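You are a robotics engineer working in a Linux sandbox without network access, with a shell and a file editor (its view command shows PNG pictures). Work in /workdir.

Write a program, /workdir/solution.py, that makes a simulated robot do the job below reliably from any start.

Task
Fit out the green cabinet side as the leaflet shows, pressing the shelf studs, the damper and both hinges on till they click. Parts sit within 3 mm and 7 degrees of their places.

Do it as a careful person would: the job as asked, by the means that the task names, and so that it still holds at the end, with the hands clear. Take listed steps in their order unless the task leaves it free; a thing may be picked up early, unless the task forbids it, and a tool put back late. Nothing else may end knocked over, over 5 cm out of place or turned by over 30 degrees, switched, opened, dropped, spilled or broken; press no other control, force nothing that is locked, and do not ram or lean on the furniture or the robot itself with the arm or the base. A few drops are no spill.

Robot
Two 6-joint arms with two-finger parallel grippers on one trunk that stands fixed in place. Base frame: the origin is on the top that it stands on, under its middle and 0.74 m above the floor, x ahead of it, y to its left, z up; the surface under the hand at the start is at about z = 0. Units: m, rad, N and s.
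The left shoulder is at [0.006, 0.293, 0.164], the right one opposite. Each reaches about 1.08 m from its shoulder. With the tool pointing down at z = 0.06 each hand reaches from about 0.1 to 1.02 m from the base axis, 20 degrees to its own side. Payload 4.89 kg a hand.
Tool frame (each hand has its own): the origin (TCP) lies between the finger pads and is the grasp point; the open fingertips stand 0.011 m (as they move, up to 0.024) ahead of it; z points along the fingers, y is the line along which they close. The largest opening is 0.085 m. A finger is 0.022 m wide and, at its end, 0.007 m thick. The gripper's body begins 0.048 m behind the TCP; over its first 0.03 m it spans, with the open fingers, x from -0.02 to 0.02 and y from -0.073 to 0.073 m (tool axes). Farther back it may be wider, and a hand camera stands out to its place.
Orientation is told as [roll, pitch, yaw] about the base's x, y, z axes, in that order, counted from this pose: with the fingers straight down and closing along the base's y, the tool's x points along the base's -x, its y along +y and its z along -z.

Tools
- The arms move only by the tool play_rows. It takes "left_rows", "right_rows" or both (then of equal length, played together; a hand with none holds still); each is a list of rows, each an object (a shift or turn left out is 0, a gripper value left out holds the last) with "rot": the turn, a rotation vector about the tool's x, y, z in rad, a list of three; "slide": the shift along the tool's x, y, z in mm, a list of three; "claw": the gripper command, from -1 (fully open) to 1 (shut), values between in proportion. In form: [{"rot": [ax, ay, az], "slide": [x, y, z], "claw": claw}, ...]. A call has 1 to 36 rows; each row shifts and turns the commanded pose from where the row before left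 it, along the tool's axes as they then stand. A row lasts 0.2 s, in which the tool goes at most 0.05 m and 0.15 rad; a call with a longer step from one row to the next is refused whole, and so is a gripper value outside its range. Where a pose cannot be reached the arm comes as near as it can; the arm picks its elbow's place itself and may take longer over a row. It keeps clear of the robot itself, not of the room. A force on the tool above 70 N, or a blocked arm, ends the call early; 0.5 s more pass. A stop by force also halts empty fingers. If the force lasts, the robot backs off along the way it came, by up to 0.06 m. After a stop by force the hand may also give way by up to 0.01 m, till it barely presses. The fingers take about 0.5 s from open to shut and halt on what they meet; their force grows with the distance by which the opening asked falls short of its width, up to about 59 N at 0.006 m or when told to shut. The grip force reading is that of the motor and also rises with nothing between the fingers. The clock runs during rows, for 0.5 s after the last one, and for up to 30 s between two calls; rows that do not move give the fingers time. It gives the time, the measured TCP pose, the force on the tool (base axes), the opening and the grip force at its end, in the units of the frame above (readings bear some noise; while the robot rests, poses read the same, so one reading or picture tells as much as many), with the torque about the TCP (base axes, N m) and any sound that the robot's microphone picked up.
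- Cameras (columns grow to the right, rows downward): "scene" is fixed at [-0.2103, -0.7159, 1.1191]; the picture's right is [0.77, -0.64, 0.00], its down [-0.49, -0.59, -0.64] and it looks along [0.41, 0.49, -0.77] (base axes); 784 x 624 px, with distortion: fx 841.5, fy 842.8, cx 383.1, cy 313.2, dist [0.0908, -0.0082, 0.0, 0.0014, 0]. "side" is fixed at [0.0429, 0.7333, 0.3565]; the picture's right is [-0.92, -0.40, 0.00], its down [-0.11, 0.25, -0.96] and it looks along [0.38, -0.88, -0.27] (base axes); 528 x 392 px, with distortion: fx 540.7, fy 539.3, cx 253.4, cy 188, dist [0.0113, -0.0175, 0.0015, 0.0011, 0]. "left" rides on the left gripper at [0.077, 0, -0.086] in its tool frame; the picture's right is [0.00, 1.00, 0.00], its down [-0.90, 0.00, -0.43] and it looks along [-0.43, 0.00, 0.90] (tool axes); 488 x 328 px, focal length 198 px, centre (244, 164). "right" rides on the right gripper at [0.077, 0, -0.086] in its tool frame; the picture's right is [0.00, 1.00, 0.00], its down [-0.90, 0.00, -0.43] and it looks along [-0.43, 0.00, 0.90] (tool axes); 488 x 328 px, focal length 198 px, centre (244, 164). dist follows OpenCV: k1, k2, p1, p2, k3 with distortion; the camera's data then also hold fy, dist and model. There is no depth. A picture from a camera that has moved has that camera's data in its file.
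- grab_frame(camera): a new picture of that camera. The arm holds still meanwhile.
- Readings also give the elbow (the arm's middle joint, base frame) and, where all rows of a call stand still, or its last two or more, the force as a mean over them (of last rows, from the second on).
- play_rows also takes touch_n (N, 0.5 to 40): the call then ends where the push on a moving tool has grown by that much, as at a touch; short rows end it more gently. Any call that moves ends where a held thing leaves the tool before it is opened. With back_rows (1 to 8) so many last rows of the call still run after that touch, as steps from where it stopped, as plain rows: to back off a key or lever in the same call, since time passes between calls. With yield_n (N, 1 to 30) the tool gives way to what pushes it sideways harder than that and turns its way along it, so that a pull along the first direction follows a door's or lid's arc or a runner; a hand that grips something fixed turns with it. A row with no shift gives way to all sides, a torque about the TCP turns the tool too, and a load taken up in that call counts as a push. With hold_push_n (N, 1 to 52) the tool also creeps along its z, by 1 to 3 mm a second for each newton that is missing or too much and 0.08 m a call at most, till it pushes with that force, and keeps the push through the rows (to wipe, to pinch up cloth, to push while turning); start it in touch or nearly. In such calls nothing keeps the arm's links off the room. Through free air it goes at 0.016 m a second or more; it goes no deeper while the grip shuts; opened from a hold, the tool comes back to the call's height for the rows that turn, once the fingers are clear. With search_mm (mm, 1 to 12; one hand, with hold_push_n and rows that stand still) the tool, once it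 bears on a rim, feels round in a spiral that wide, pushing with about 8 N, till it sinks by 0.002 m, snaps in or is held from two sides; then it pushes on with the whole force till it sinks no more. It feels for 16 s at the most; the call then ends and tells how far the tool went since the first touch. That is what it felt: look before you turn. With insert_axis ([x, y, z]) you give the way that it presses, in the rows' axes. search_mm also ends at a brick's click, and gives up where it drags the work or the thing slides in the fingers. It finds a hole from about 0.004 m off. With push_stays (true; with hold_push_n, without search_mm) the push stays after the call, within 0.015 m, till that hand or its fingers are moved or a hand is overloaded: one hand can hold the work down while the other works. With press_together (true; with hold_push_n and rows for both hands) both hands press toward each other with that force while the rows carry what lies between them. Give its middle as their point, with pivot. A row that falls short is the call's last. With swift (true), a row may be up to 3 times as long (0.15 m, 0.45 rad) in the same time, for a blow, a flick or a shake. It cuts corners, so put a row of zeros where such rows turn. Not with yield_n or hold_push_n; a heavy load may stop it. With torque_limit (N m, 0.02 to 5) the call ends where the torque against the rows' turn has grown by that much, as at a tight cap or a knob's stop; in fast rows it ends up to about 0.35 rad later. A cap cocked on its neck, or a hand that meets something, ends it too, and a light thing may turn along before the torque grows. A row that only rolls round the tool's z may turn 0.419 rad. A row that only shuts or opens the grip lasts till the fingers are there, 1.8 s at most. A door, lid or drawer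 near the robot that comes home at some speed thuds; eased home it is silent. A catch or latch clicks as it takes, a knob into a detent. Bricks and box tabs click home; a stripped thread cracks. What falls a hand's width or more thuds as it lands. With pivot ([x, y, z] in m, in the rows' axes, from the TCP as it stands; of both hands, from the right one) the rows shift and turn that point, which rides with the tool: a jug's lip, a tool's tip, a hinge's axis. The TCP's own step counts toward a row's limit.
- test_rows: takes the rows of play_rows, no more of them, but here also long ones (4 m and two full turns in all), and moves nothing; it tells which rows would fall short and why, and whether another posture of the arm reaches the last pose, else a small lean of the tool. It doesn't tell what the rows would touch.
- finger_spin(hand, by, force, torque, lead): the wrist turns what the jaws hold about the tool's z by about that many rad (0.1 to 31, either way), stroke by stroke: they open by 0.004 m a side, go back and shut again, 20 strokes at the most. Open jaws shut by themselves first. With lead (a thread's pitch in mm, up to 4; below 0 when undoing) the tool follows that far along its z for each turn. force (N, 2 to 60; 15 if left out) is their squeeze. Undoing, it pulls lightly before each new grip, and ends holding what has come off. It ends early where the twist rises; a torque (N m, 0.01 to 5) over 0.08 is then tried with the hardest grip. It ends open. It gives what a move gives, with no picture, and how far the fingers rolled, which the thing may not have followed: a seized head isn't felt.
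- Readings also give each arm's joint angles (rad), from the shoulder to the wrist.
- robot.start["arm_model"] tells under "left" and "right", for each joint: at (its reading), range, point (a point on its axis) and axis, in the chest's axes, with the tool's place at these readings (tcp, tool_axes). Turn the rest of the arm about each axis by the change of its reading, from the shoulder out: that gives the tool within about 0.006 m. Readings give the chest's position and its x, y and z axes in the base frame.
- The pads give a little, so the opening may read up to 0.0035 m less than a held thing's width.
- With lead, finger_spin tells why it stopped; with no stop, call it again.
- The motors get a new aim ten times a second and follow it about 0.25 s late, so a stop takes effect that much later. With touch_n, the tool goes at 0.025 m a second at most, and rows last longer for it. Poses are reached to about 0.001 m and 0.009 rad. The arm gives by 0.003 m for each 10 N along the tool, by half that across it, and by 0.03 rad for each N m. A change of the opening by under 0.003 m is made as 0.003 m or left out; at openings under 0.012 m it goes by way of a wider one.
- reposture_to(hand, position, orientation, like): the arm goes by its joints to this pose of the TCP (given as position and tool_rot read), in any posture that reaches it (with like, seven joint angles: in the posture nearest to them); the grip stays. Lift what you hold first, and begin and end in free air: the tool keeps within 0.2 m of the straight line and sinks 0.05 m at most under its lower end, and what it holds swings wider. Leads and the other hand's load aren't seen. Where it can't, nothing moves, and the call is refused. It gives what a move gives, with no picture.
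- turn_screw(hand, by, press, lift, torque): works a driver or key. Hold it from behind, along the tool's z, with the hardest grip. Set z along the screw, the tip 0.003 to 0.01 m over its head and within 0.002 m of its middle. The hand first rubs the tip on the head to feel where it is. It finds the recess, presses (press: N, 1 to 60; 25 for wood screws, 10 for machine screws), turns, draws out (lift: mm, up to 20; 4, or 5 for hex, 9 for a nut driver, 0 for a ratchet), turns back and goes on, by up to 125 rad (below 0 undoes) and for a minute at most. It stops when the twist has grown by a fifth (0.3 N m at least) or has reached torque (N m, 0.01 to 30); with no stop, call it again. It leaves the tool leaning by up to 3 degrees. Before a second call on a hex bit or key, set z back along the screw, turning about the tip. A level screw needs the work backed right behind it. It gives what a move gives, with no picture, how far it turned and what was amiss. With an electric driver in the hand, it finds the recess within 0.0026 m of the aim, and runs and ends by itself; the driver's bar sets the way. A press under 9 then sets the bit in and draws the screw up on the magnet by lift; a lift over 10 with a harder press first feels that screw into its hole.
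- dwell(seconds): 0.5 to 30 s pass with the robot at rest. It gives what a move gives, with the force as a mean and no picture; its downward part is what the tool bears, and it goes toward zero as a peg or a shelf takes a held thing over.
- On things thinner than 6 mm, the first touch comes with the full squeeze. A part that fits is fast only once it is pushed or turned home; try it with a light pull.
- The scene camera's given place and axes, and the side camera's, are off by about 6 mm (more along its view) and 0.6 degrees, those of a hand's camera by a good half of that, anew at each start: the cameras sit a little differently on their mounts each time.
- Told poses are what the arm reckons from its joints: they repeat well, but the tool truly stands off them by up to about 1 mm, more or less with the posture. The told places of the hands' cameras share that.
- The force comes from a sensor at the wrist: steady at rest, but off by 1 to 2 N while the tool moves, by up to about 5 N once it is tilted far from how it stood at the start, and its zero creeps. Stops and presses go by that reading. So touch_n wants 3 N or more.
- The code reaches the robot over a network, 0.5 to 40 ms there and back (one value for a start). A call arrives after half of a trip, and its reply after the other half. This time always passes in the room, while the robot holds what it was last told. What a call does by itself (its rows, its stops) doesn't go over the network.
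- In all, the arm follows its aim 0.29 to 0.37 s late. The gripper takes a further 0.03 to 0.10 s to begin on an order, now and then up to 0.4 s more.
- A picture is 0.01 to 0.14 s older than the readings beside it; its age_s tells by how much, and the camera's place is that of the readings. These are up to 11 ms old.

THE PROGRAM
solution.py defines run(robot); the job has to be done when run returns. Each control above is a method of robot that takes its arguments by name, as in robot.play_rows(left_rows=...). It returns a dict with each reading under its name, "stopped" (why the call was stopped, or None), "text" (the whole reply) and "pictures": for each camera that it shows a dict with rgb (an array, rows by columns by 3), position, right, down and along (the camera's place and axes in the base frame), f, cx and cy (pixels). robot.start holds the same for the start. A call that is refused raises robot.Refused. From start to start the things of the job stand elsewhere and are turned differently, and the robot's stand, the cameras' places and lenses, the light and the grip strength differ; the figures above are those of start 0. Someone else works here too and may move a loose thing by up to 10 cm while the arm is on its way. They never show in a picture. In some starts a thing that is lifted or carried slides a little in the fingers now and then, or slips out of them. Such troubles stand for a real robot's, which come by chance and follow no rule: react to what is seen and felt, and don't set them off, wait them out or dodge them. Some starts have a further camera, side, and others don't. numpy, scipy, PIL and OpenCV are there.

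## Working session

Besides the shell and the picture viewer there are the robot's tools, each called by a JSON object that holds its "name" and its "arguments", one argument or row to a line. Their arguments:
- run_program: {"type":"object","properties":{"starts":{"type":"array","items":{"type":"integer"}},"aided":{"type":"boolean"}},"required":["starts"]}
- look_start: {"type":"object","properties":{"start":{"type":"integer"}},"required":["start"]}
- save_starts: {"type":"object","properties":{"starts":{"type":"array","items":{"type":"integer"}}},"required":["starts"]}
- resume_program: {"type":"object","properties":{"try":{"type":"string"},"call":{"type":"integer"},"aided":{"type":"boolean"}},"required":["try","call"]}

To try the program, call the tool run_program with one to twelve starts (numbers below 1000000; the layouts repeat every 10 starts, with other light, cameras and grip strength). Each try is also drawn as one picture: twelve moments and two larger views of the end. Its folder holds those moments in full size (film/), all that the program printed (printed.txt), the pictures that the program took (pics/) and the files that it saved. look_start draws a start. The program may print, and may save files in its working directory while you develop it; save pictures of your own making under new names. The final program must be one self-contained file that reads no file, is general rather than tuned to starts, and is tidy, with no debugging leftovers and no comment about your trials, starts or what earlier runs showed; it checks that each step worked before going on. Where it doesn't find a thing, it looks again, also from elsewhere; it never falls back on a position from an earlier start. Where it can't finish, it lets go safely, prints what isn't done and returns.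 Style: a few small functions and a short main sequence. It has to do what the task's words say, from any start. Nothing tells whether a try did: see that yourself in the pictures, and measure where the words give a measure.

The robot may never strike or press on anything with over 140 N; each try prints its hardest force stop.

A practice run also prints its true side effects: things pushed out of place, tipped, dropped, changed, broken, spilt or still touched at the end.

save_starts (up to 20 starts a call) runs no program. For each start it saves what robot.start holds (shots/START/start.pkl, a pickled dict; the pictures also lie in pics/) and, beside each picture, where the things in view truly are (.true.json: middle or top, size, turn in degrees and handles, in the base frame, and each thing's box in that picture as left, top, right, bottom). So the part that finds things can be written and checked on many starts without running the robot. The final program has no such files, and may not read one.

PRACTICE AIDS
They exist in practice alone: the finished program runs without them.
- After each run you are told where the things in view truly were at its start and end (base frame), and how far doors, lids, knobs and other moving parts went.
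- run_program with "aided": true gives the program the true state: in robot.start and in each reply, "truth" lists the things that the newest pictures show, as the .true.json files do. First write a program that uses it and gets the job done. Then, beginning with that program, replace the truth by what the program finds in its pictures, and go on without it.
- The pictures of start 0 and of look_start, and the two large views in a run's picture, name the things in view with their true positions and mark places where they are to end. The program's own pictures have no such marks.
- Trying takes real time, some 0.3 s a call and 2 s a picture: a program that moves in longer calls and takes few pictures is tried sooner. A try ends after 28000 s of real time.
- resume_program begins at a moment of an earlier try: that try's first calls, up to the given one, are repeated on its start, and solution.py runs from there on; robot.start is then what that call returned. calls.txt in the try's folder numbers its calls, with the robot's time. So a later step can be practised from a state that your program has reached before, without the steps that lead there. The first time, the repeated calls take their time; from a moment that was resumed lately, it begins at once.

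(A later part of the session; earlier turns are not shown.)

```bash
cd /workdir; cat dev/p3_see.py dev/p4_find.py
```

```text
# ---------------------------------------------------------------- pictures

class View:
    """A hand camera's picture with the camera's pose and the fingers that stand in its way."""

    def __init__(self, picture, correction, fingers):
        axes = np.array([picture['right'], picture['down'], picture['along']]).T
        self.told = twist(np.r_[1000 * np.array(picture['position']),
                                Rotation.from_matrix(axes).as_rotvec()])
        self.pose = self.told @ correction
        self.focal, self.centre = picture['f'], np.array([picture['cx'], picture['cy']]) - 0.5
        self.rgb, self.fingers = np.ascontiguousarray(picture['rgb'], np.uint8), fingers
        red, green, blue = cv2.split(np.log(self.rgb + np.float32(0.25 * self.rgb.mean() + 2)))
        self.tones = cv2.merge([cv2.GaussianBlur(tone, (0, 0), blur) for tone, blur in (
            ((red + green + blue) / 3, 0.6), (2 * (red - green), 0.9), (green - blue, 0.9))])
        dx, dy = (cv2.Scharr(self.tones, cv2.CV_32F, *d, scale=1 / 32) for d in ((1, 0), (0, 1)))
        self.slopes = dx, dy
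        xx, yy, xy = (dx * dx).sum(2), (dy * dy).sum(2), (dx * dy).sum(2)
        self.grain = max(2 * float(np.sqrt(np.median(xx + yy))), 0.02)
        self.edginess = cv2.GaussianBlur(
            np.dstack([xx - yy, 2 * xy]) / (xx + yy + 4 * self.grain ** 2)[..., None], (0, 0), 0.8)

    def project(self, points):
        local = apply(inv(self.pose), points)
        return local[..., :2] / np.maximum(local[..., 2:], 1) * self.focal + self.centre

    def ground(self, pixels, z):
        """Where the rays of these pixels meet the level z."""
        rays = np.c_[(pixels - self.centre) / self.focal, np.ones(len(pixels))] @ self.pose[:3, :3].T
        return self.pose[:3, 3] + rays * (z - self.pose[2, 3]) / np.minimum(rays[:, 2:], -1e-3)

    def shows(self, points, cover=Shape()):
        pixels = self.project(points)
        inside = ((pixels > 3) & (pixels < np.array(self.rgb.shape[1::-1]) - 4)).all(1)
        return inside & ~(self.fingers + cover).hides(points, self.pose[:3, 3])

    def outline(self, shape, cover):
        """The shape's visible edge samples, and the unit normal of each in the picture."""
        points, runs, first, second = shape.edges.transpose(1, 0, 2)
        front = [((self.pose[:3, 3] - points) * normal).sum(1) > 0 for normal in (first, second)]
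        sharp = (first * second).sum(1) < 0.8
        keep = np.flatnonzero((front[0] ^ front[1]) | (front[0] & sharp))
        keep = keep[self.shows(points[keep], shape + cover)]
        along = self.project(points[keep] + 0.1 * runs[keep]) - self.project(points[keep])
        return points[keep], along[:, ::-1] * [1, -1] / (norm(along, axis=1)[:, None] + 1e-9)

    def overlook(self, shape):
        """Keep the edges of known things out of later scans."""
        for column, row in np.round(self.project(self.outline(shape, Shape())[0])):
            cv2.circle(self.edginess, (int(column), int(row)), 3, (0, 0), -1)

    def nearest_edges(self, points, normals, reach):
        """For each sample, the pixel of the likeliest edge across it, and that edge's weight."""
        steps = np.arange(-2.5 * reach - 1, 2.5 * reach + 1.1, 0.5)
        pixels = self.project(points)
        dx, dy = (sample(slope, pixels[:, None] + steps[:, None] * normals[:, None], cv2.INTER_CUBIC)
                  for slope in self.slopes)
        slope = norm(dx * normals[:, :1, None] + dy * normals[:, 1:, None], axis=2)
        left, mid, right = slope[:, :-2], slope[:, 1:-1], slope[:, 2:]
        offset = steps[1:-1] + 0.25 * (right - left) / np.maximum(2 * mid - left - right, 1e-6)
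        weight = (mid >= left) * (mid > right) * mid ** 2 / (mid ** 2 + self.grain ** 2)
        best = np.arange(len(points)), np.argmax(
            weight * np.sqrt(mid) * np.exp(-0.5 * (offset / reach) ** 2), 1)
        return pixels + np.clip(offset[best], steps[0], steps[-1])[:, None] * normals, weight[best]


@dataclass
class Match:
    """A pose, the share of the outline that lies on edges there, and the evidence for it in all."""
    pose: np.ndarray
    score: float = 0.0
    evidence: float = -np.inf


def best(matches):
    return max(matches, key=lambda match: match.evidence)


def distinct(matches, count):
    """The best matches, leaving out those close to a better one."""
    kept = []
    for match in sorted(matches, key=lambda match: -match.evidence):
        if len(kept) < count and all(apart(match.pose, other.pose) > 15 for other in kept):
            kept.append(match)
    return kept


def sample(image, pixels, how=cv2.INTER_LINEAR):
    return cv2.remap(image, pixels.astype(np.float32), None, how)


def scan(view, shape, poses, shifts):
    """Shift each pose to where the shape's outline lies best on the picture's edges."""
    matches = []
    for T in poses:
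        points, normals = (values[::3] for values in view.outline(shape.at(T), Shape()))
        if len(points) >= 5:
            moves = view.project(points.mean(0) + shifts) - view.project(points.mean(0))
            doubled = np.c_[normals[:, 0] ** 2 - normals[:, 1] ** 2, 2 * normals[:, 0] * normals[:, 1]]
            found = sample(view.edginess, view.project(points) + moves[:, None])
            scores = found.reshape(len(shifts), -1) @ doubled.ravel() / len(points)
            score = scores.max()
            matches.append(Match(pose(*shifts[scores.argmax()]) @ T, score, score * np.sqrt(len(points))))
    return matches


def fit(shape, guess, views, freedom, cover=Shape(), reaches=(3, 2, 1.2, 0.8, 0.8)):
    """Move a shape from the guess onto the pictures' edges.

    freedom tells how far off the guess may be, along and about each of its own axes.
    """
    freedom, v = np.array(freedom, float), np.zeros(6)
    for reach in reaches:
        placed, pairs = shape.at(guess @ twist(v * freedom)), []
        for view in views:
            points, normals = view.outline(placed, cover)
            if len(points) >= 6:
                pairs.append((view, apply(inv(guess @ twist(v * freedom)), points), normals,
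                                *view.nearest_edges(points, normals, reach)))
        if not pairs:
            return Match(guess)

        def misses(v):
            T = guess @ twist(v * freedom)
            return np.concatenate([((view.project(apply(T, own)) - found) * normals).sum(1)
                                   for view, own, normals, found, _ in pairs])

        strength, miss = np.concatenate([pair[4] for pair in pairs]), misses(v)
        slope = np.array([(misses(v + 0.01 * step) - miss) / 0.01 for step in np.eye(6)]).T
        for _ in range(4):
            weighted = slope.T * strength / (1 + (miss / (0.6 * reach)) ** 2)
            step = np.linalg.solve(weighted @ slope + np.eye(6), -weighted @ miss - v)
            v, miss = v + step, miss + slope @ step
    hits = strength * np.exp(-0.5 * (miss / 0.7) ** 2)
    return Match(guess @ twist(v * freedom), hits.mean(), (hits - 0.3).sum())


# ---------------------------------------------------------------- finding things

FLAT = [5, 5, 0, 0, 0, 0.1]                 # freedom of a thing that lies flat
TILE = grid(*[range(-42, 43, 2)] * 2, [0])  # shifts over which an outline hardly changes
FARTHEST = 440.0                            # that a hand goes to look: the leaflet stands beyond


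def dark_spots(view):
    """The middles of small dark spots on an even ground, in pixels."""
    green = view.rgb[..., 1]
    shade = cv2.GaussianBlur(green / (cv2.medianBlur(green.copy(), 31) + 1.0), (0, 0), 0.5)
    count, labels, stats, _ = cv2.connectedComponentsWithStats(np.uint8(shade < 0.65))
    spots = []
    for label in range(1, count):
        x, y, w, h, area = stats[label]
        if not 2 <= area < 400 or min(x, y, shade.shape[1] - x - w, shade.shape[0] - y - h) < 4:
            continue
        window = np.s_[y - 4:y + h + 4, x - 4:x + w + 4]
        spot = cv2.dilate(np.uint8(labels[window] == label), np.ones((5, 5), np.uint8))
        ring = shade[window][cv2.dilate(spot, np.ones((3, 3), np.uint8)) > spot]
        if ring.min() > 0.78 * np.median(ring) and ring.max() < 1.25 * np.median(ring):
            m = cv2.moments(spot * np.clip(0.92 - shade[window] / np.median(ring), 1e-6, 0.6))
            spots.append((x - 4 + m['m10'] / m['m00'], y - 4 + m['m01'] / m['m00']))
    return np.array(spots).reshape(-1, 2)


def match_holes(view):
    """The panel's pose, if the picture shows most of its hole pattern."""
    spots = view.ground(dark_spots(view), PANEL_TOP) @ [1, 1j, 0]
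    holes, best = HOLES @ [1, 1j, 0], (5.0, None)
    spans = spots[:, None] - spots
    for a, b in zip(*np.nonzero(np.triu(abs(holes[:, None] - holes)) > 120)):
        for i, j in zip(*np.nonzero(abs(abs(spans / (holes[a] - holes[b])) - 1) < 0.06)):
            turn = spans[i, j] / (holes[a] - holes[b])
            origin = spots[i] - turn * holes[a]
            misses = abs((origin + turn * holes)[:, None] - spots).min(1)
            hits = np.exp(-0.5 * (misses / 2) ** 2).sum()
            if hits > best[0] + 1e-6:
                best = hits, pose(origin.real, origin.imag, PANEL_TOP, np.angle(turn))
    return best[1]


def solve_mount(views, panel):
    """The camera's true seat on the hand and the panel's pose, from the holes in several views."""
    spots = [dark_spots(view) for view in views]
    v = np.zeros(10)

    def holes_in(view, v):
        view.pose = view.told @ twist(v)
        return view.project(apply(panel @ pose(*v[6:]), HOLES))

    for limit in (9, 4, 1.5):
        pairs = []
        for view, found in zip(views, spots):
            view.pose = view.told @ twist(v)
            places = apply(panel @ pose(*v[6:]), HOLES)
            misses = norm(view.ground(found, places[0, 2])[:, None] - places, axis=2)
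            near = misses.min(1) < limit
            pairs.append((view, misses.argmin(1)[near], found[near]))
        result = least_squares(
            lambda v: np.concatenate([(holes_in(view, v)[which] - found).ravel()
                                      for view, which, found in pairs] + [0.5 * v[8:9]]),
            v, x_scale='jac', loss='soft_l1', f_scale=0.4)
        v = result.x
    if sum(len(found) >= 3 for _, _, found in pairs) < 4 or np.median(abs(result.fun)) > 0.4:
        raise Trouble('the camera could not be calibrated on the holes')
    return twist(v), panel @ pose(*v[6:])


def match_board(view, board, stock, centre):
    """The likeliest pose of a board with its parts near a point."""
    poses = [pose(*centre + (x, y), 0, yaw) for x, y, yaw in grid(*[range(-160, 161, 80)] * 2, np.arange(0, np.pi, 0.04))]
    rough = distinct(scan(view, board, poses, TILE), 12)
    return best([Match(pose())] + [fit(board + stock, match.pose @ pose(yaw=turn), [view], FLAT)
                                   for match in rough for turn in (0, np.pi)])


def match_held(view, kind, guess, tool):
    """The pose of a part that may have slid or turned between the fingers."""
    pads = tool @ pose(z=18)
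    shape = kind.shape.at(inv(pads) @ guess)
    sideways, turn = (1, 0.1) if kind.round else (5, 0.8)
    poses = [pads @ pose(pitch=pitch) for pitch in np.arange(-turn, turn + 0.01, 0.05)]
    shifts = grid(range(-sideways, sideways + 1), [0], range(-4, 11)) @ tool[:3, :3].T
    rough = sorted(scan(view, shape, poses, shifts), key=lambda match: match.evidence)[-8:]
    found = best(fit(shape, T, [view], [0.3 * sideways, 0.5, 2, 0, 0.06 * turn, 0.005], reaches=(2, 1.2, 0.8))
                 for T in [pads] + [match.pose for match in rough])
    return Match(found.pose @ inv(pads) @ guess, found.score)


def fit_loose(kind, guess, views, slabs, scene):
    """Fit a part that lies anyhow, but not where something else is known to be."""
    middle = pose(*kind.shape.middle)
    found = fit(kind.shape.at(inv(middle)), guess @ middle, views,
                [5, 5, 5, 0.15, 0.15, 0.15 * (not kind.round)], slabs, (4, 3, 2, 1.2, 0.8))
    found.pose = found.pose @ inv(middle)
    taken = scene.distance(apply(found.pose, [0, 0, 0.8 * kind.top])) < 0
    resting = abs(scene.gap(kind.shape.at(found.pose))) < 5 or found.pose[2, 2] > 0.9
    return found if resting and not taken else Match(found.pose)


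def loose_guesses(kind, centre, views, slabs, scene):
    """Likely poses of a part that has fallen near a point."""
    poses = []
    for yaw, roll in grid(np.arange(0, 2 * np.pi, np.pi / 20), np.radians(kind.rests)):
        turned = pose(yaw=yaw, roll=roll) @ pose(*-kind.shape.middle)
        lying = raised(turned, PANEL_TOP / 2 - kind.shape.at(turned).points[:, 2].min())
        poses += [pose(*centre + tile) @ lying for tile in grid(*[range(-120, 121, 80)] * 2)]
    views[0].overlook(scene)
    rough = [match for match in scan(views[0], kind.shape, poses, TILE) if match.pose[0, 3] < FARTHEST + 70]
    return distinct([fit_loose(kind, match.pose, views, slabs, scene) for match in distinct(rough, 60)], 3)


def match_loose(kind, guess, views, slabs, scene):
    """The best fit from near a guess, also with the part turned end for end or on another face."""
    middle, chance = pose(*kind.shape.middle), np.random.default_rng(0)
    turns = [pose(yaw=yaw, roll=roll) for yaw, roll in grid((0, np.pi), np.radians(kind.rests))]
    found = Match(guess)
    for size, starts in ((1.0, 8 * turns), (0.3, 3 * turns)):
        jolts = chance.normal(size=(len(starts), 6)) * size * [3, 3, 3, 0.15, 0.15, 0.1]
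        guesses = [found.pose @ middle @ twist(jolt) @ turn @ inv(middle) for jolt, turn in zip(jolts, starts)]
        found = best([found] + [fit_loose(kind, T, views, slabs, scene) for T in guesses])
    return found
```

```bash
cd /workdir; cat dev/p5_arm.py
```

```text
# ---------------------------------------------------------------- arms

WRIST_OFFSET = 133.0    # of the hand from the plane of its arm
CARRY = 100.0           # height of the TCP at which a held part clears the others


class Arm:
    def __init__(self, robot, side):
        self.robot, self.side, self.sign = robot, side, 1 if side == 'left' else -1
        self.reply = robot.start
        self.foot = 1000 * np.array(robot.start['arm_model'][side]['point'][0][:2])
        self.correction = np.eye(4)     # of the camera's seat
        self.panel = None               # the panel's pose as this arm reckons it
        self.hold = None                # how it holds a part, while it does
        self.clicked = False

    def read(self, name):
        return np.array(self.reply[f'{self.side}_{name}'], float)

    @property
    def tool(self):
        return pose(*1000 * self.read('position'), *self.read('tool_rot')[::-1]) @ DOWN

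    @property
    def opening(self):
        return 1000 * float(self.read('gripper_width'))

    @property
    def swung_back(self):
        return self.sign * self.polar(self.tool)[1] > 2.3

    def look(self):
        picture = self.robot.grab_frame(camera=self.side)['pictures'][self.side]
        return View(picture, self.correction, finger_shape(self.opening).at(self.tool))

    def play(self, rows, **options):
        """Play rows; tells whether they ran to their end."""
        try:
            self.reply = self.robot.play_rows(**{f'{self.side}_rows': rows}, **options)
        except self.robot.Refused as refusal:
            raise Trouble(f'a move was refused: {refusal}')
        self.clicked |= 'snap' in str(self.reply.get('heard'))
        if self.hold and self.opening < self.hold.width - 3.5:
            self.hold = None
            raise Trouble('it slipped out of the fingers')
        return not self.reply['stopped']

    def rows_along(self, path):
        steps = [inv(a) @ b for a, b in zip([self.tool] + path, path)]
        return [{'slide': step[:3, 3].tolist(), 'rot': turn_of(step).tolist()} for step in steps]

    def line(self, goal, step):
        start = self.tool
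        shift, turn = goal[:3, 3] - start[:3, 3], turn_of(inv(start) @ goal)
        count = int(max(norm(shift) / step, norm(turn) / 0.14)) + 1
        return [pose(*shift * t) @ start @ twist(np.r_[0, 0, 0, turn * t])
                for t in np.arange(1, count + 1) / count]

    def polar(self, T):
        """A tool pose as distance from the arm's foot, heading of the arm, height, wrist turn, lean."""
        x, y = T[:2, 3] - self.foot
        distance = max(np.hypot(x, y), WRIST_OFFSET)
        heading = np.arctan2(y, x) + self.sign * np.arcsin(WRIST_OFFSET / distance)
        return np.r_[distance, heading, T[2, 3], wrap(yaw_of(upright(T)) - heading), lean_of(T)]

    def unpolar(self, v):
        bearing = v[1] - self.sign * np.arcsin(WRIST_OFFSET / v[0])
        x, y = self.foot + v[0] * np.array([np.cos(bearing), np.sin(bearing)])
        return twist(np.r_[x, y, v[2], v[4:]]) @ pose(yaw=v[3] + v[1]) @ DOWN

    def arc(self, start, goal):
        """A path round the arm's foot that keeps the wrist in its range and stays short of the leaflet."""
        a, b, count, pace = self.polar(start), self.polar(goal), 1, 28 if self.hold else 48
        while True:
            path = [self.unpolar(v) for v in np.linspace(a, b, count + 1)]
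            for T, limit in zip(path, np.linspace(start[0, 3], goal[0, 3], count + 1)):
                T[0, 3] = min(T[0, 3], max(limit, self.foot[0] + 320))
            steps = [inv(p) @ q for p, q in zip(path, path[1:])]
            excess = max(max(norm(step[:3, 3]) / pace, norm(turn_of(step)) / 0.145) for step in steps)
            if excess <= 1:
                return path[1:]
            count = int(count * excess) + 1

    def follow(self, path, opening=None):
        rows = self.rows_along(path) + [{}]
        if opening is not None:
            rows[0]['claw'] = 1 - opening / 42.5
        for first in range(0, len(rows), 36):
            if not self.play(rows[first:first + 36]):
                raise Trouble(f"the {self.side} arm was {self.reply['stopped']}")
        if norm((self.tool - path[-1])[:3, 3]) > 25:
            raise Trouble(f'the {self.side} arm fell short')

    def move(self, goal, opening=None):
        self.follow(self.line(goal, 12), opening)

    def swing(self, *goals, opening=None):
        self.follow(sum(map(self.arc, (self.tool,) + goals, goals), []), opening)

    def settle(self, goal, within):
        """Go to a pose and take out what the joints' play leaves over."""
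        for _ in range(5):
            step = inv(self.tool) @ goal
            miss, turn = (goal - self.tool)[:3, 3], turn_of(step)
            askew = norm(turn) > 0.009
            if norm(miss * [1, 1, 0.4]) < within and not askew:
                return
            gain = 1 if norm(miss) > 1.5 else 0.7
            self.move(self.tool @ twist(np.r_[gain * step[:3, 3], turn * askew]))

    def feel(self, goal):
        """Creep toward a pose; tells whether something was touched on the way."""
        path = self.line(goal, max(3, norm((goal - self.tool)[:3, 3]) / 34))
        return not self.play(self.rows_along(path), touch_n=7)

    def push(self, force, **options):
        """Push straight down, giving way sideways unless other options are given."""
        if norm(lean_of(self.tool)) > 0.05:
            options['insert_axis'] = (-self.tool[2, :3]).tolist()
        if 'search_mm' not in options:
            options['yield_n'] = 1
        self.play([{}] * 6, hold_push_n=force, **options)

    def ease_off(self):
        self.play([{'slide': (15 * self.tool[2, :3]).tolist()}] * 3)

    def grip(self, where, hold):
        """Close the fingers on a part that stands at a pose."""
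        self.settle(where @ hold.tool @ pose(z=-18), 0.8)
        if self.feel(where @ hold.tool) and apart(self.tool, where @ hold.tool) > 4:
            raise Trouble('something was in the way of the fingers')
        self.play([{'claw': 1}])
        if abs(self.opening - hold.width) > 3:
            self.release()
            raise Trouble('the fingers missed it')
        x, _, z = (inv(where @ hold.tool) @ self.tool)[:3, 3]
        self.hold = Hold(hold.tool @ pose(x, 0, z), hold.width)

    def release(self):
        self.hold = None
        self.play([{'claw': max(-1, 1 - (self.opening + SLACK + 2) / 42.5)}])

    def room(self, T, other):
        """How much room this arm has with its tool at T, from itself, the other arm's foot and the trunk."""
        distance, heading, height, turn = self.polar(T @ pose(z=-242))[:4]
        shoulder = self.foot + 138 * self.sign * np.array([np.sin(heading), -np.cos(heading)])
        hand = apply(T, [(85, 0, -90), (-55, 0, -105), (0, 45, -50), (0, -45, -50)])
        posts = np.array([self.foot, other.foot, shoulder, (0, 0)])
        stretch = np.hypot(np.sqrt(distance ** 2 - WRIST_OFFSET ** 2) - 100, height - 164)
        return min(distance - 225, 805 - stretch, 200 * (3.05 - abs(turn)), hand[:, 2].min() - 35,
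                   norm(hand[:, None, :2] - posts, axis=2).min() - 95)

    def park(self, behind=False):
        """Stand aside, or swing right back to let the other arm work near this one's foot."""
        aside, between, back = (self.unpolar(np.r_[distance, self.sign * heading, 300, np.zeros(4)])
                                for distance, heading in ((340, 1.0), (340, 2.6), (500, 2.8)))
        if apart(self.tool, back if behind else aside) < 30:
            return
        if self.swung_back:
            self.swing(*[back] if behind else [between, aside])
        else:
            self.swing(at_least(self.tool, 130), aside, *[between, back] * behind)

    def travel(self, *goals, opening=None):
        """Go to a pose over the things on the table."""
        if self.swung_back:
            self.park()
        over = [at_least(T, CARRY) for T in (self.tool, goals[0]) if T[2, 3] < CARRY - 5]
        self.swing(*over, *goals, opening=opening)
```

```bash
cd /workdir; cat dev/p6_job.py dev/tail.py
```

```text
# ---------------------------------------------------------------- the bench

@dataclass
class Part:
    kind: Kind
    board: str
    seat: np.ndarray
    place: np.ndarray
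    state: str = 'waiting'      # then 'loose', 'set' and 'done'

    def __str__(self):
        return f'the {self.kind.name} from the {self.board} board'


class Bench:
    """The two arms and what is known of the things before them."""

    def __init__(self, robot):
        self.arms = {side: Arm(robot, side) for side in ('left', 'right')}
        self.parts = [Part(kind, side, pose(*seat), pose(*place)) for kind, side, seat, place in LEAFLET]
        self.boards = {}
        self.busy = self.arms['left']
        self.failed_grasps = []

    def other(self, arm):
        return self.arms['right' if arm.side == 'left' else 'left']

    def stock(self, side, without=None):
        return sum((part.kind.shape.at(part.seat) for part in self.parts
                    if part.board == side and part.state == 'waiting' and part is not without), Shape())

    def slabs(self):
        return sum((BOARDS[side].at(T) for side, T in self.boards.items()), PANEL.at(self.busy.panel))

    def scene(self, without):
        """All that is known to stand on the table, but for one part."""
        things = [self.stock(side, without).at(T) for side, T in self.boards.items()]
        things += [RIDGE.at(self.boards[part.board] @ part.seat) for part in self.parts if part.kind is HINGE]
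        things += [part.kind.shape.at(self.busy.panel @ part.place) for part in self.parts if part.state == 'done']
        return sum(things, TABLE + self.slabs())

    def strain(self, arm, tool):
        """How awkward a tool pose is for an arm."""
        room = min(arm.room(T, self.other(arm)) for T in (tool, at_least(tool, CARRY)))
        across = arm.sign * (tool - arm.panel)[1, 3] < 0
        return 10 * max(0, 20 - room) + 50 * across + 10 * abs(yaw_of(upright(tool)))

    def go(self, arm, *goals, opening=None):
        """Move an arm, after taking the other one out of its way."""
        other, goal = self.other(arm), goals[-1]
        if norm(goal[:2, 3] - other.foot) < 400 and goal[1, 3] * other.sign > 130:
            other.park(behind=True)
        elif not other.swung_back:
            other.park()
        self.busy = arm
        arm.travel(*goals, opening=opening)


# ---------------------------------------------------------------- looking

def find_panel(bench, arm):
    for x, y, yaw in ((400, -50, 0), (330, -50, 0), (380, 80, 0), (380, -180, 0), (400, 0, 1.2)):
        bench.go(arm, pose(x, y, 230, yaw, 0.25) @ DOWN, opening=85)
        panel = match_holes(arm.look())
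        if panel is not None:
            return panel
    raise Trouble('the cabinet side was not found')


def calibrate(bench, arm, panel):
    views = []
    for stand in ((-50, 0, 150), (-95, 0, 130, 1.2), (-85, 60 * arm.sign, 100), (-95, 0, 130, -1.2),
                  (-70, 60 * arm.sign, 130, 0, 0, -0.4 * arm.sign), (-60, 0, 110, 0, 0.4)):
        bench.go(arm, panel @ pose(z=-PANEL_TOP) @ pose(*stand) @ DOWN, opening=85)
        views.append(arm.look())
    arm.correction, arm.panel = solve_mount(views, panel)
    note('cal', arm.side, arm.correction, arm.panel)


def find_board(bench, side):
    arm = bench.arms[side]
    beside = apply(arm.panel, (-120, 305 * arm.sign, 0))[:2]
    for centre in beside + [(0, 0), (0, 100), (0, -100), (50, 0)]:
        bench.go(arm, pose(*centre + (100, 0), 280, 1.5 * arm.sign, 0.1) @ DOWN, opening=85)
        found = match_board(arm.look(), BOARDS[side], bench.stock(side), centre)
        note('board', side, found.pose, found.score)
        if found.score > 0.45:
            bench.boards[side] = found.pose
            return
    raise Trouble(f'the {side} board was not found')


def survey(bench):
    for arm in bench.arms.values():
        arm.move(at_least(arm.tool, 330))
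    panel = find_panel(bench, bench.arms['left'])
    for side, arm in bench.arms.items():
        calibrate(bench, arm, panel)
        find_board(bench, side)


def look_over(bench, centre, height, offsets):
    """Pictures of a spot from several sides, by the hand that gets there best."""
    options = [(arm, [pose(min(x, FARTHEST), y, height, yaw) @ DOWN for x, y, _ in apply(pose(*centre, 0, yaw), offsets)])
               for arm in bench.arms.values() for yaw in (0, 1, -1, 2, -2)]
    arm, stands = min(options, key=lambda option: max(bench.strain(option[0], T) for T in option[1]))
    views = []
    for stand in stands:
        bench.go(arm, stand, opening=85)
        views.append(arm.look())
    return views


def search(bench, part):
    """The pose of a loose part: look under the hand that had it, then all over the table."""
    here = bench.busy.tool[:2, 3]
    spots = apply(bench.busy.panel, grid((-60, -260), (-300, -100, 100, 300), [0]))[:, :2]
    for centre in [here] + sorted(spots, key=lambda spot: norm(spot - here)):
        views = look_over(bench, centre, 165, [(0, -40, 0), (0, 40, 0)])
        for guess in loose_guesses(part.kind, centre, views, bench.slabs(), bench.scene(part)):
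            note('guess', guess.pose, guess.score, guess.evidence)
            if guess.score > 0.42:
                middle = apply(guess.pose, part.kind.shape.middle)[:2]
                views = look_over(bench, middle, CARRY, [(5, -50, 0), (40, 0, 0), (5, 50, 0)])
                found = match_loose(part.kind, guess.pose, views, bench.slabs(), bench.scene(part))
                note('found', found.pose, found.score, found.evidence)
                if found.score > 0.47:
                    return found.pose
    raise Trouble('it was not found')


def check_seat(bench, arm, part, guess):
    """The pose of a waiting part, from close by; finds its board anew if that has been moved."""
    view, before = arm.look(), bench.boards[part.board]
    board = fit(BOARDS[part.board] + bench.stock(part.board), before, [view], FLAT, reaches=(6, 4, 2, 1.2, 0.8))
    cover = (BOARDS[part.board] + bench.stock(part.board, part)).at(board.pose)
    found = fit(part.kind.shape, board.pose @ inv(before) @ guess, [view],
                [0.5, 0.5, 0, 0, 0, 0.02 * (not part.kind.round)], cover, (1.5, 1, 0.8))
    note('seat', inv(before) @ board.pose, board.score, inv(board.pose @ inv(before) @ guess) @ found.pose, found.score)
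    if board.score > 0.42 and found.score > 0.33:
        bench.boards[part.board] = board.pose
        return found.pose
    find_board(bench, part.board)
    if apart(before, bench.boards[part.board]) < 4:
        part.state = 'loose'
    raise Trouble('it has been moved')


def check_pose(arm, kind, guess, cover):
    """The pose of a part that is just ahead of the fingers."""
    found = fit(kind.shape, guess, [arm.look()], [0.5, 0.5, 0.5, 0.005, 0.005, 0.005], cover)
    note('check', inv(guess) @ found.pose, found.score)
    if found.score < 0.35:
        raise Trouble('it has moved')
    return found.pose


def check_hold(arm, kind, tolerance):
    """See whether the part has slid in the fingers, and reckon with it if so."""
    guess = arm.tool @ inv(arm.hold.tool)
    found = match_held(arm.look(), kind, guess, arm.tool)
    note('held', inv(guess) @ found.pose, found.score, apart(guess, found.pose), arm.hold.tool)
    if found.score > 0.35 and apart(guess, found.pose) > tolerance:
        arm.hold = Hold(inv(found.pose) @ arm.tool, arm.hold.width)


# ---------------------------------------------------------------- handling

def ways_to_hold(kind):
    """Each hold with its rank, and with each spin that a round part allows."""
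    spins = np.arange(0, 2 * np.pi, np.pi / 12) if kind.round else [0]
    return [(rank // 2, pose(yaw=spin), hold) for rank, hold in enumerate(kind.holds) for spin in spins
            if not (kind.round and rank % 2 and hold.from_above)]


def crowding(hold, tool, others):
    return 30 * max(0, 4.5 - finger_shape(hold.width + SLACK).at(tool).gap(others))


def choose_grasp(bench, part, where):
    scene, options = bench.scene(part), []
    for rank, spin, hold in ways_to_hold(part.kind):
        tool = where @ spin @ hold.tool
        lean = norm(lean_of(tool))
        if lean < 1.2:
            cost = (8 * rank + 200 * lean ** 2 + 50 * (not hold.from_above) + crowding(hold, tool @ pose(z=-2.5), scene)
                    + 150 * sum(apart(tool, failed) < 5 for failed in bench.failed_grasps))
            options += [(cost + bench.strain(arm, tool), arm, where @ spin, hold) for arm in bench.arms.values()]
    if not options:
        raise Trouble('it lies so that it cannot be gripped')
    note('grasp', *[(o[0], o[1].side, o[3].tool) for o in [min(options, key=lambda option: option[0])]])
    return min(options, key=lambda option: option[0])[1:]


def pick(bench, part):
    waiting = part.state == 'waiting'
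    where = bench.boards[part.board] @ part.seat if waiting else search(bench, part)
    arm, where, hold = choose_grasp(bench, part, where)
    bench.go(arm, where @ hold.tool @ pose(z=-35), opening=50 if waiting else hold.width + 20)
    where = check_seat(bench, arm, part, where) if waiting else check_pose(arm, part.kind, where, bench.slabs())
    arm.move(where @ hold.tool @ pose(z=-18), hold.width + SLACK)
    part.state = 'loose'
    bench.failed_grasps.append(where @ hold.tool)
    arm.grip(where, hold)
    bench.failed_grasps.clear()
    arm.move(at_least(arm.tool, CARRY))
    return arm


def hand_over(bench, giver, kind):
    """Pass a part that was taken from below or from the side to the other hand, which takes it from above."""
    taker, options = bench.other(giver), []
    meeting = pose(350, -100, 280, np.radians(35 - 90 * giver.sign)) @ pose(pitch=-np.pi / 2)
    fingers = finger_shape(giver.opening)
    for offer in (meeting @ pose(z=19, yaw=quarter * np.pi / 2) @ DOWN for quarter in range(4)):
        for rank, spin, hold in ways_to_hold(kind):
            tool = offer @ inv(giver.hold.tool) @ spin @ hold.tool
            if hold.from_above:
                cost = (8 * rank + 1000 * min(tool[2, 2], tool[:3, 2] @ offer[:3, 2]) + crowding(hold, tool, fingers.at(offer))
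                        + 40 * tool[:3, 0] @ -offer[:3, 2] + 5 * giver.polar(offer)[3] ** 2 + 5 * taker.polar(tool)[3] ** 2)
                options.append((cost, offer, spin, hold))
    _, offer, spin, hold = min(options, key=lambda option: option[0])
    note('hand over', _, giver.side, giver.polar(offer)[3], hold.tool)
    bench.go(giver, upright(offer @ pose(z=-200)), offer @ pose(z=-70), offer)
    check_hold(giver, kind, 2.5)
    where = giver.tool @ inv(giver.hold.tool) @ spin
    near = where @ hold.tool @ pose(z=-35)
    taker.travel(upright(pose(*200 * offer[:3, 2]) @ near), near @ pose(z=-45), near, opening=50)
    where = check_pose(taker, kind, where, fingers.at(giver.tool))
    taker.move(where @ hold.tool @ pose(z=-18), hold.width + SLACK)
    taker.grip(where, hold)
    giver.release()
    part_hands(bench)
    return taker


def part_hands(bench):
    """Draw back any hand that is held level, and point it down again."""
    level = [arm for arm in bench.arms.values() if norm(lean_of(arm.tool)) > 1.2]
    for arm in sorted(level, key=lambda arm: arm.hold is not None):
        arm.move(arm.tool @ pose(z=-70))
    for arm in level:
        arm.swing(upright(arm.tool @ pose(z=-130)))


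def work_in(arm, kind, home):
    """Lower the held part into its holes; tells whether it went in."""
    def height():
        return (arm.tool - home)[2, 3]

    arm.settle(raised(home, kind.depth + 6), 0.45)
    arm.feel(raised(arm.tool, -kind.depth - 7))
    note('touch', arm.tool - home)
    arm.push(10)
    if height() > kind.depth - 1:
        arm.push(12, search_mm=5)
        note('searched', arm.tool - home, arm.reply['stopped'])
    for force in (17, 24):
        if 1.7 * kind.clicks + 0.5 < height() < kind.depth - 1:
            arm.push(force)
    note('pushed', arm.tool - home, arm.read('wrist_force'))
    return height() < kind.depth - 3


def insert(bench, arm, part):
    place = arm.panel @ part.place
    bench.go(arm, at_least(place @ arm.hold.tool, CARRY))
    arm.clicked = False
    for tolerance in (2.5, 0, 0):
        check_hold(arm, part.kind, tolerance)
        if work_in(arm, part.kind, place @ arm.hold.tool):
            arm.release()
            part.state = 'set'
            return arm.ease_off()
        arm.ease_off()
    raise Trouble('it would not go into its holes')


def press(arm, part):
    """Press a part home with the shut fingertips, harder step by step."""
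    kind = part.kind
    home = min((arm.panel @ part.place @ pose(z=kind.top + fingertip(0), yaw=turn) @ DOWN for turn in (0, np.pi)),
               key=lambda T: apart(T, arm.tool))
    arm.move(raised(home, 22), 0)
    arm.settle(raised(home, 12), 0.8)
    if not arm.feel(raised(arm.tool, -18)):
        part.state = 'loose'
        raise Trouble('it was not under the fingertips')
    for force in (16, 25, 34, 43, 50, 52):
        arm.push(force)
        height = (arm.tool - home)[2, 3]
        note('press', force, arm.tool - home, arm.read('wrist_force'), arm.reply['stopped'])
        if arm.clicked if kind.clicks else height < 0.2:
            break
    arm.ease_off()
    if height > 2.5:
        part.state = 'loose'
    if height > 2 or kind.clicks and not arm.clicked:
        raise Trouble('it did not go home')


def check_place(arm, part):
    place = arm.panel @ part.place
    arm.move(at_least(upright(arm.tool), 90), 60)
    found = fit(part.kind.shape, place, [arm.look()], [1, 1, 1, 0.03, 0.03, 0.03 * (not part.kind.round)],
                PANEL.at(arm.panel))
    note('seated', inv(place) @ found.pose, found.score)
    if found.score < 0.4 or apart(place, found.pose) > 3.5:
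        part.state = 'loose'
        raise Trouble('it does not sit in its place')


def mount(bench, part):
    note('=====', str(part), part.state)
    if part.state != 'set':
        arm = pick(bench, part)
        if not arm.hold.from_above:
            arm = hand_over(bench, arm, part.kind)
        insert(bench, arm, part)
    if part.kind is not PLATE and not bench.busy.clicked:
        press(bench.busy, part)
    check_place(bench.busy, part)
    part.state = 'done'


def let_go(bench):
    """Set down what is held and lift the hands off the work."""
    part_hands(bench)
    for arm in bench.arms.values():
        if arm.hold:
            if arm.tool[2, 3] > CARRY + 20:
                bench.go(arm, arm.panel @ pose(-50, 0, CARRY) @ DOWN)
            arm.feel(raised(arm.tool, 20 - arm.tool[2, 3]))
            arm.release()
        arm.move(at_least(arm.tool, CARRY))


def persist(bench, tries, step, *arguments):
    """Do a step; after a mishap, let go and begin it anew. Tells whether it worked."""
    for _ in range(tries):
        try:
            step(bench, *arguments)
            return True
        except Trouble as trouble:
            print(step.__name__, *arguments, '-', trouble)
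            note('TROUBLE', trouble)
            if step is not let_go:
                persist(bench, 2, let_go)
    return False


def stand_clear(bench):
    bench.busy.park()
    bench.other(bench.busy).park()


def run(robot):
    bench = Bench(robot)
    if persist(bench, 3, survey):
        for part in bench.parts:
            if not persist(bench, 7, mount, part):
                break
    persist(bench, 2, stand_clear)
    missing = [str(part) for part in bench.parts if part.state != 'done']
    print('Not mounted: ' + ', '.join(missing) if missing else 'All parts are mounted.')


# ---- development logging
import pickle as _pk, time as _tm
_LOG = []
_STATE = {'n': 0, 'truth': None, 't': 0}
def _fmt(a):
    if isinstance(a, np.ndarray) and a.shape == (4, 4):
        s = str(a[:3, 3].round(1).tolist())
        return s + (' r' + str(np.degrees(turn_of(a)).round(1).tolist()) if a[3, 3] == 1 else '')
    if isinstance(a, (float, np.floating)): return '%.2f' % a
    if isinstance(a, np.ndarray): return str(a.round(2).tolist())
    if isinstance(a, (tuple, list)): return '(' + ' '.join(map(_fmt, a)) + ')'
    return str(a).replace('the force on the tool changed by as much as was asked', 'TOUCH')[:400]
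def note(*a):
    print('[%d %.0fs]' % (_STATE['n'], _STATE['t']), *map(_fmt, a), file=open('notes.txt', 'a'))
    _LOG.append(('note', _STATE['n'], [x if isinstance(x, (np.ndarray, str, float, int)) else str(x) for x in a]))
_look = Arm.look
def _logged_look(self):
    v = _look(self)
    _LOG.append(('look', _STATE['n'], self.side, self.tool, self.opening, self.correction, self.panel, _STATE['truth']))
    return v
Arm.look = _logged_look
class _Spy:
    def __init__(s, r): s._r = r; s.start = r.start; s.Refused = r.Refused
    def __getattr__(s, name):
        def call(**k):
            r = getattr(s._r, name)(**k); _STATE['n'] += 1
            if name == 'grab_frame': _STATE['truth'] = r.get('truth')
            else:
                _STATE['t'] = r.get('time_s', _STATE['t'])
                _LOG.append(('call', _STATE['n'], name, k, r['text']))
                if r.get('heard'): note('heard', r['heard'])
            return r
        return call
_run = run
def run(robot):
    t = _tm.time()
    try: _run(_Spy(robot))
    finally:
        _pk.dump(_LOG, open('log.pkl', 'wb')); print('real', round(_tm.time() - t), 'cpu', round(_tm.process_time()))
```

```bash
cd /workdir; cat dev/lv.py dev/t2.py dev/t3.py dev/t4.py dev/x2.py dev/ih.py dev/tr.py; nproc; head -c 1500 dev/t4.out
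```

```text
import sys,pickle,glob,json,numpy as np
sys.path.insert(0,'/workdir/dev')
from full import *
from PIL import Image
def looks(run):
    """all logged looks of a run: dicts with view, call, tool, truth, notes that follow"""
    d='/workdir/runs/'+run; L=pickle.load(open(d+'/log.pkl','rb'))
    fs=[f for f in sorted(glob.glob(d+'/pics/*.png'),key=lambda f:int(f.split('/')[-1].split('_')[0])) if not f.split('/')[-1].startswith('000')]
    lk=[(i,e) for i,e in enumerate(L) if e[0]=='look']; fs=fs[len(fs)-len(lk):]
    cal={e[2]:(e[5],e[6]) for i,e in lk}; out=[]
    for (i,e),f in zip(lk,fs):
        def make(e=e,f=f):
            p=json.load(open(f[:-4]+'.json')); p['rgb']=np.array(Image.open(f).convert('RGB'))
            return View(p,cal[e[2]][0],finger_shape(e[4]).at(e[3]))
        notes=[]
        for n in L[i+1:]:
            if n[0]!='note': break
            notes.append(n[2])
        out.append(dict(make=make,call=e[1],side=e[2],tool=e[3],opening=e[4],panel=cal[e[2]][1],truth=e[7],notes=notes,file=f))
    return out
def overlay(view,shapes,centre=None,half=60,k=5,cover=None):
    im=cv2.resize(view.rgb,None,fx=k,fy=k,interpolation=cv2.INTER_CUBIC)
    for s,c in zip(shapes,[(255,0,255),(0,255,0),(0,255,255),(255,255,0)]*9):
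        P,_=view.outline(s,cover or Shape())
        for u in view.project(P): cv2.circle(im,tuple(((u+.5)*k).astype(int)),1,c,-1)
    im=Image.fromarray(im)
    if centre is None: return im
    u=(view.project(np.array(centre))+.5)*k
    return im.crop((int(u[0]-half*k),int(u[1]-half*k),int(u[0]-half*k)+2*half*k,int(u[1]-half*k)+2*half*k))
def sheet(ims,cols,f='/workdir/view/a.png'):
    w,h=ims[0].size; o=Image.new('RGB',(w*cols,h*((len(ims)-1)//cols+1)))
    for i,m in enumerate(ims): o.paste(m,(w*(i%cols),h*(i//cols)))
    o.save(f)
from lv import *
import time
def scene_of(states,boards,panel,skip):
    s=TABLE+PANEL.at(panel)
    for side in boards: s=s+BOARDS[side].at(boards[side])
    for i,((kind,side,seat,place),st) in enumerate(zip(LEAFLET,states)):
        if kind is HINGE: s=s+RIDGE.at(boards[side]@pose(*seat))
        if st=='in its seat': s=s+kind.shape.at(boards[side]@pose(*seat))
        if st=='set': s=s+kind.shape.at(panel@pose(*place))
    return s
def err(kind,T,t):
    d=apply(T,kind.shape.middle)-1000*np.array(t['centre']); tilt=np.degrees(np.arccos(np.clip(T[2,2],-1,1)))
    yaw=np.degrees(wrap(np.arctan2(-T[1,1],-T[0,1])-np.radians(t['yaw'])))*(not kind.round)
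    return d,tilt-t['tilt'],yaw
def cases(pat='013*'):
    for d in sorted(glob.glob('/workdir/runs/'+pat)):
        K=looks(d.split('/')[-1])
        for i in range(9):
            S=[k for k in K if k['notes'] and k['notes'][0][0]=='survey' and k['notes'][0][1]==i]
            C=[k for k in K if k['notes'] and k['notes'][0][0]=='close' and k['notes'][0][1]==i]
            if len(S)<2 or S[1]['notes'][1][0]!='rest': continue
            n=S[0]['notes'][0]
            yield d[-2:],LEAFLET[i][0],S,C,n[2][:2,3],scene_of(eval(n[3]),dict(left=n[4],right=n[5]),S[0]['panel'],i),eval(S[1]['notes'][1][1])
if __name__=='__main__':
    out={}
    for j,(r,kind,S,C,centre,scene,t) in enumerate(cases()):
        t0=time.time(); V=[k['make']() for k in S]; G=loose_guesses(kind,V,centre,scene); out[j]=G
        E=[err(kind,T,t) for T in G]; ok=[norm(e[0])<7 and abs(e[1])<20 and abs(e[2])<15 for e in E]
        sc=[fit_loose(kind,T,V,scene)[1] for T in G]; far=max([s for s,e in zip(sc,E) if norm(e[0])>20]+[0])
        print(r,kind.name[-5:],t['tilt'],'rank',ok.index(True) if any(ok) else 'NONE near=%d'%min(norm(e[0]) for e in E),'%.2f far %.2f'%(sc[ok.index(True)] if any(ok) else sc[0],far),end=' | ' if j%3<2 else '\n')
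    print(time.time()-t0); pickle.dump(out,open('g.pkl','wb'))
from t2 import *
def slabs_of(S):
    n=S[0]['notes'][0]; return PANEL.at(S[0]['panel'])+BOARDS['left'].at(n[4])+BOARDS['right'].at(n[5])
n=0
for j,(r,kind,S,C,centre,scene,t) in enumerate(cases()):
    c=1000*np.array(t['centre'])
    if abs(c[:2]-centre).max()>160: continue
    G=loose_guesses(kind,centre,[k['make']() for k in S],slabs_of(S),scene); E=[norm(err(kind,g.pose,t)[0])<20 for g in G]; n+=1
    if not E[0]: print(r,kind.name,t['tilt'],E,[(round(g.score,2),round(g.evidence),g.pose[:3,3].round()) for g in G])
    if any(E) and len(C)==3:
        m=match_loose(kind,G[E.index(True)].pose,[k['make']() for k in C],slabs_of(S),scene); e=err(kind,m.pose,t)
        if norm(e[0])>2.2 or abs(e[1])>4 or m.score<.58 or abs(e[2])>4 and t['tilt']!=90: print('  fine',r,kind.name,t['tilt'],'%.2f'%m.score,e[0].round(1),'t%.0f y%.0f'%e[1:])
print(n,'cases')
from lv import *
import time
KN={k.name:k for k in (DOWEL,STUD,DAMPER,PLATE,HINGE)}
B=[];H={}
for d in sorted(glob.glob('/workdir/runs/008*')+glob.glob('/workdir/runs/01[12]*')):
    n=-1
    for k in looks(d.split('/')[-1]):
        for nt in k['notes']:
            if nt[0]=='board' and k['call']<40:
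                side=nt[1]; stock=sum((kk.shape.at(pose(*seat)) for kk,s,seat,_ in LEAFLET if s==side),Shape()); t0=time.time()
                m=match_board(k['make'](),BOARDS[side],stock,apply(k['panel'],(-120,305 if side=='left' else -305,0))[:2]); B.append((apart(m.pose,nt[2]),m.score,time.time()-t0))
            if nt[0]=='=====': kind=KN[nt[1]]
            if nt[0]=='in hand' and nt[1]=='over':
                g=k['tool']@nt[4]; m=match_held(k['make'](),kind,g,k['tool']); a=apart(g,m.pose); H.setdefault(kind.name,[]).append((a,m.score))
                if a>2.5: print(d[-7:],k['call'],kind.name,(inv(g)@m.pose)[:3,3].round(1),np.degrees(turn_of(inv(g)@m.pose)).round(1),'%.2f'%m.score)
print('boards',len(B),np.max(B,0),np.min(B,0))
for k,v in H.items(): print(k,np.percentile(v,[0,50,90],axis=0).T.round(2).tolist())

def run(robot):
    bench = Bench(robot)
    rng = np.random.default_rng(int(abs(bench.arms['left'].tool[:3, 3]).sum() * 10) + int(robot.start['pictures']['left']['rgb'].sum()))
    for arm in bench.arms.values():
        arm.follow(arm.line(raised(arm.tool, max(0, 330 - arm.tool[2, 3]))))
    panel = find_panel(bench, bench.arms['left'])
    for side in ('left', 'right'):
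        calibrate(bench, bench.arms[side], panel)
        find_board(bench, side)
    small = rng.random() < 0.35
    for index, part in enumerate(bench.parts):
        try:
            note('=====', part.kind.name, part.board)
            arm, grip = pick(bench, part)
            if index < 4 and not small:
                insert(bench, arm, part, grip); press(arm, part); continue
            home = arm.panel @ part.place @ inv(grip)
            path = arm.arc(raised(home, CARRY - home[2, 3]))
            at = rng.integers(0, len(path) - 1)
            rows = arm.rows_along(path[:at + 3]); rows[at]['claw'] = 1 - (part.kind.width + 4) / 42.5
            name = lambda t: t['name'].endswith(part.kind.name)
            arm.play(rows)
            part.state = 'loose'
            others = [apply(bench.boards[p.board] @ p.seat if p.state == 'in its seat' else arm.panel @ p.place if p.state == 'set' else p.at, [-20 * (p.kind is HINGE and p.state != 'loose'), 0, 0]) for p in bench.parts if p is not part and p.kind is part.kind]
            here = pose(*arm.tool[:2, 3], 165); part.at = here
            found = []
            for dy in (-40, 40):
                bench.go(arm, here @ pose(y=dy) @ DOWN, 85); arm.look()
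                note('survey', index, here, str([p.state for p in bench.parts]), bench.boards['left'], bench.boards['right'])
                found += [t for t in _STATE['truth'] if name(t) and all(norm(1000 * np.array(t['centre'][:2]) - o[:2]) > 16 for o in others)]
            if not found: note('lost'); continue
            t = found[-1]; c = 1000 * np.array(t['centre']); part.at = pose(*c)
            note('rest', str(t))
            if 150 < c[0] < 480:
                for dx, dy in ((0, -55), (40, 0), (0, 55)):
                    bench.go(arm, pose(c[0] + dx, c[1] + dy, 100) @ DOWN, 85); arm.look(); note('close', index)
        except Trouble as trouble:
            note('TROUBLE', trouble); part.state = 'loose'; part.at = np.eye(4)
            for arm in bench.arms.values():
                if arm.tool[2, 3] < 200: arm.follow(arm.line(raised(arm.tool, 60)), 85)
import sys,pickle,glob,numpy as np
sys.path.insert(0,'/workdir/dev')
from full import *
for d in sorted(glob.glob('/workdir/runs/'+sys.argv[1])):
    L=pickle.load(open(d+'/log.pkl','rb')); out=[]
    for i,e in enumerate(L):
        if e[0]=='note' and e[2][0]=='=====': name=e[2][1]+' '+e[2][2][0]
        if e[0]=='note' and isinstance(e[2][0],str) and e[2][0]=='in hand':
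            lk=L[i-1]; T=lk[3]; tr=[t for t in lk[7] if t['name'] not in('fittings board','leaflet')]
            t=min(tr,key=lambda t:norm(1000*np.array(t['centre'])-apply(T,[0,0,20]))+100*(not t['name'].endswith(name[:-2])))
            p=apply(inv(T),1000*np.array(t['centre']))
            if e[2][1]=='gripped': p0=p
            elif norm(p-p0)>1.6 or t['tilt']>1: print(d[-7:],lk[1],name,e[2][1],(p-p0).round(1),'tilt',t['tilt'],'score %.2f'%e[2][3])
import pickle,sys,numpy as np
L=pickle.load(open(f'/workdir/runs/{sys.argv[1]}/log.pkl','rb')); last={}
for e in L:
    if e[0]=='look' and e[7]:
        seen={}
        for t in e[7]:
            k=seen[t['name']]=seen.get(t['name'],-1)+1
            if t['name']=='fittings board': k=t['size'][1]
            if not any(w in t['name'] for w in sys.argv[2:]): continue
            v=(t['centre'],t['yaw'],t['tilt'])
            if last.get((t['name'],k))!=v: print(e[1],t['name'],k,v)
            last[t['name'],k]=v
2
_start1 44 dowel [ 1.6  0.7 -5.5] [-0.  -5.7  0. ] 0.72
_start1 73 dowel [-0.3 -0.1  2. ] [-0.  -2.8  0. ] 0.56
_start1 126 shelf stud [ 0.9  0.3 -0.4] [-0.  -5.7  0. ] 0.69
_start1 242 hinge [ 2.8  1.  -1.7] [ -0.  -21.2   0. ] 0.74
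_start5 125 shelf stud [ 1.4  0.6 -0.9] [ 0.  -2.8 -0. ] 0.63
_start5 172 hinge plate [ 2.8  0.6 -2.8] [-0. -1. -0.] 0.64
start10 100 shelf stud [ 1.5  0.2 -2.3] [-0.  -2.9  0. ] 0.79
start10 149 damper [ 2.5  0.1 -3.6] [ 0.  -2.8 -0.1] 0.66
_start2 128 shelf stud [ 1.4  0.3 -1.8] [ 0.  -2.8 -0. ] 0.80
_start2 179 hinge plate [ 2.6  0.3 -2.4] [-0.  -0.4 -0. ] 0.67
_start3 77 dowel [ 1.4  0.1 -1.5] [-0.  -5.7  0. ] 0.65
_start3 106 shelf stud [ 1.5  0.3 -1.7] [-0.  -2.9  0. ] 0.78
_start3 133 shelf stud [ 1.4  0.6 -1.9] [-0.  -2.9  0. ] 0.86
_start4 176 hinge plate [ 1.9  0.4 -2. ] [0.  0.4 0.1] 0.66
_start6 125 shelf stud [-0.6 -0.2  2.2] [-0.  -2.9  0. ] 0.42
_start7 45 dowel [-0.3  0.1  3.6] [-0.  -2.9  0. ] 0.58
_start7 71 dowel [ 1.7  0.4 -1.5] [ 0.  -2.8 -0. ] 0.72
_start7 121 shelf stud [-0.1  0.1  1.3] [-0.  -5.7  0. ] 0.57
_start8 45 dowel [-1.8 -0.3  2.8] [0.  2.9 0. ] 0.54
_start8 71 dowel [ 2.4  0.2 -3.8] [-0.  -5.7  0. ] 0.72
_start8 104 shelf stud [ 1.5  0.1 -2. ] [-0.  -2.9  0. ] 0.69
_start8 130 shelf stud [-0.6  0.   2.2] [ 0.  -2.9 -0. ] 0.60
_start8 180 hinge plate [1.4 0.1 0. ] [-0.  -3.9  0.1] 0.72
_start8 203 hinge plate [ 1.8  0.7 -0.5] [-0.  -3.6  0. ] 0.69
_start9 45 dowel [ 0.3 -0.6 -9.3] [-0.   2.9 -0. ] 0.52
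_start9 123
```

```bash
cd /workdir; grep -n "in hand" -B14 -A10 dev/full_v2.py | head -90; cd dev; python3 ih.py '01[12]*'; python3 ih.py '008*'
```

```text
641-    arm.set_opening(0)
642-    if abs(arm.opening - kind.width) > 3.5:
643-        raise Trouble('grasp missed')
644-    grip = inv(arm.tool) @ where
645-    grip = pose(grip[0, 3], 0, grip[2, 3]) @ twist(np.r_[0, 0, 0, turn_of(inv(hold))])
646-    in_hand(arm, kind, grip, 'gripped', cover)
647-    part.state = 'held'
648-    arm.follow(arm.line(raised(arm.tool, CARRY - arm.tool[2, 3]), 10))
649-    in_hand(arm, kind, grip, 'lifted')
650-    return arm, grip
651-
652-
653-def in_hand(arm, kind, grip, tag, cover=Shape()):
654-    seen, score = fit(kind.shape, arm.tool @ grip, [arm.look()], [2, 0.5, 2, 0, 0.05, 0.005], cover)
655:    note('in hand', tag, inv(arm.tool @ grip) @ seen, score, grip)
656-    return inv(arm.tool) @ seen
657-
658-
659-def back_off(arm, opening):
660-    arm.set_opening(opening)
661-    arm.play([{'slide': [0, 0, -15]}] * 3)
662-
663-
664-def insert(bench, arm, part, grip):
665-    kind = part.kind
start10 125 shelf stud l over [-0.1  0.3  0.2] tilt 2 score 0.82
_start6 231 hinge r over [-0.   0.5  3.8] tilt 4 score 0.66
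start20 108 shelf stud r over [ 0.8  0.6 -0.2] tilt 2 score 0.77
start21 98 shelf stud r lifted [-0.6  0.1  0.2] tilt 2 score 0.63
start21 100 shelf stud r over [-0.6 -0.   0.2] tilt 2 score 0.79
start29 101 shelf stud r over [ 1.4 -0.2  3.1] tilt 0 score 0.69
start31 176 hinge plate r over [-0.6  0.4  1.9] tilt 2 score 0.82
start31 240 hinge r lifted [1.3 0.4 3.5] tilt 24 score 0.30
start31 242 hinge r over [2.4 0.3 3.7] tilt 24 score 0.25
_start1 242 hinge r over [ 2.6 -0.6  9.4] tilt 22 score 0.30
```

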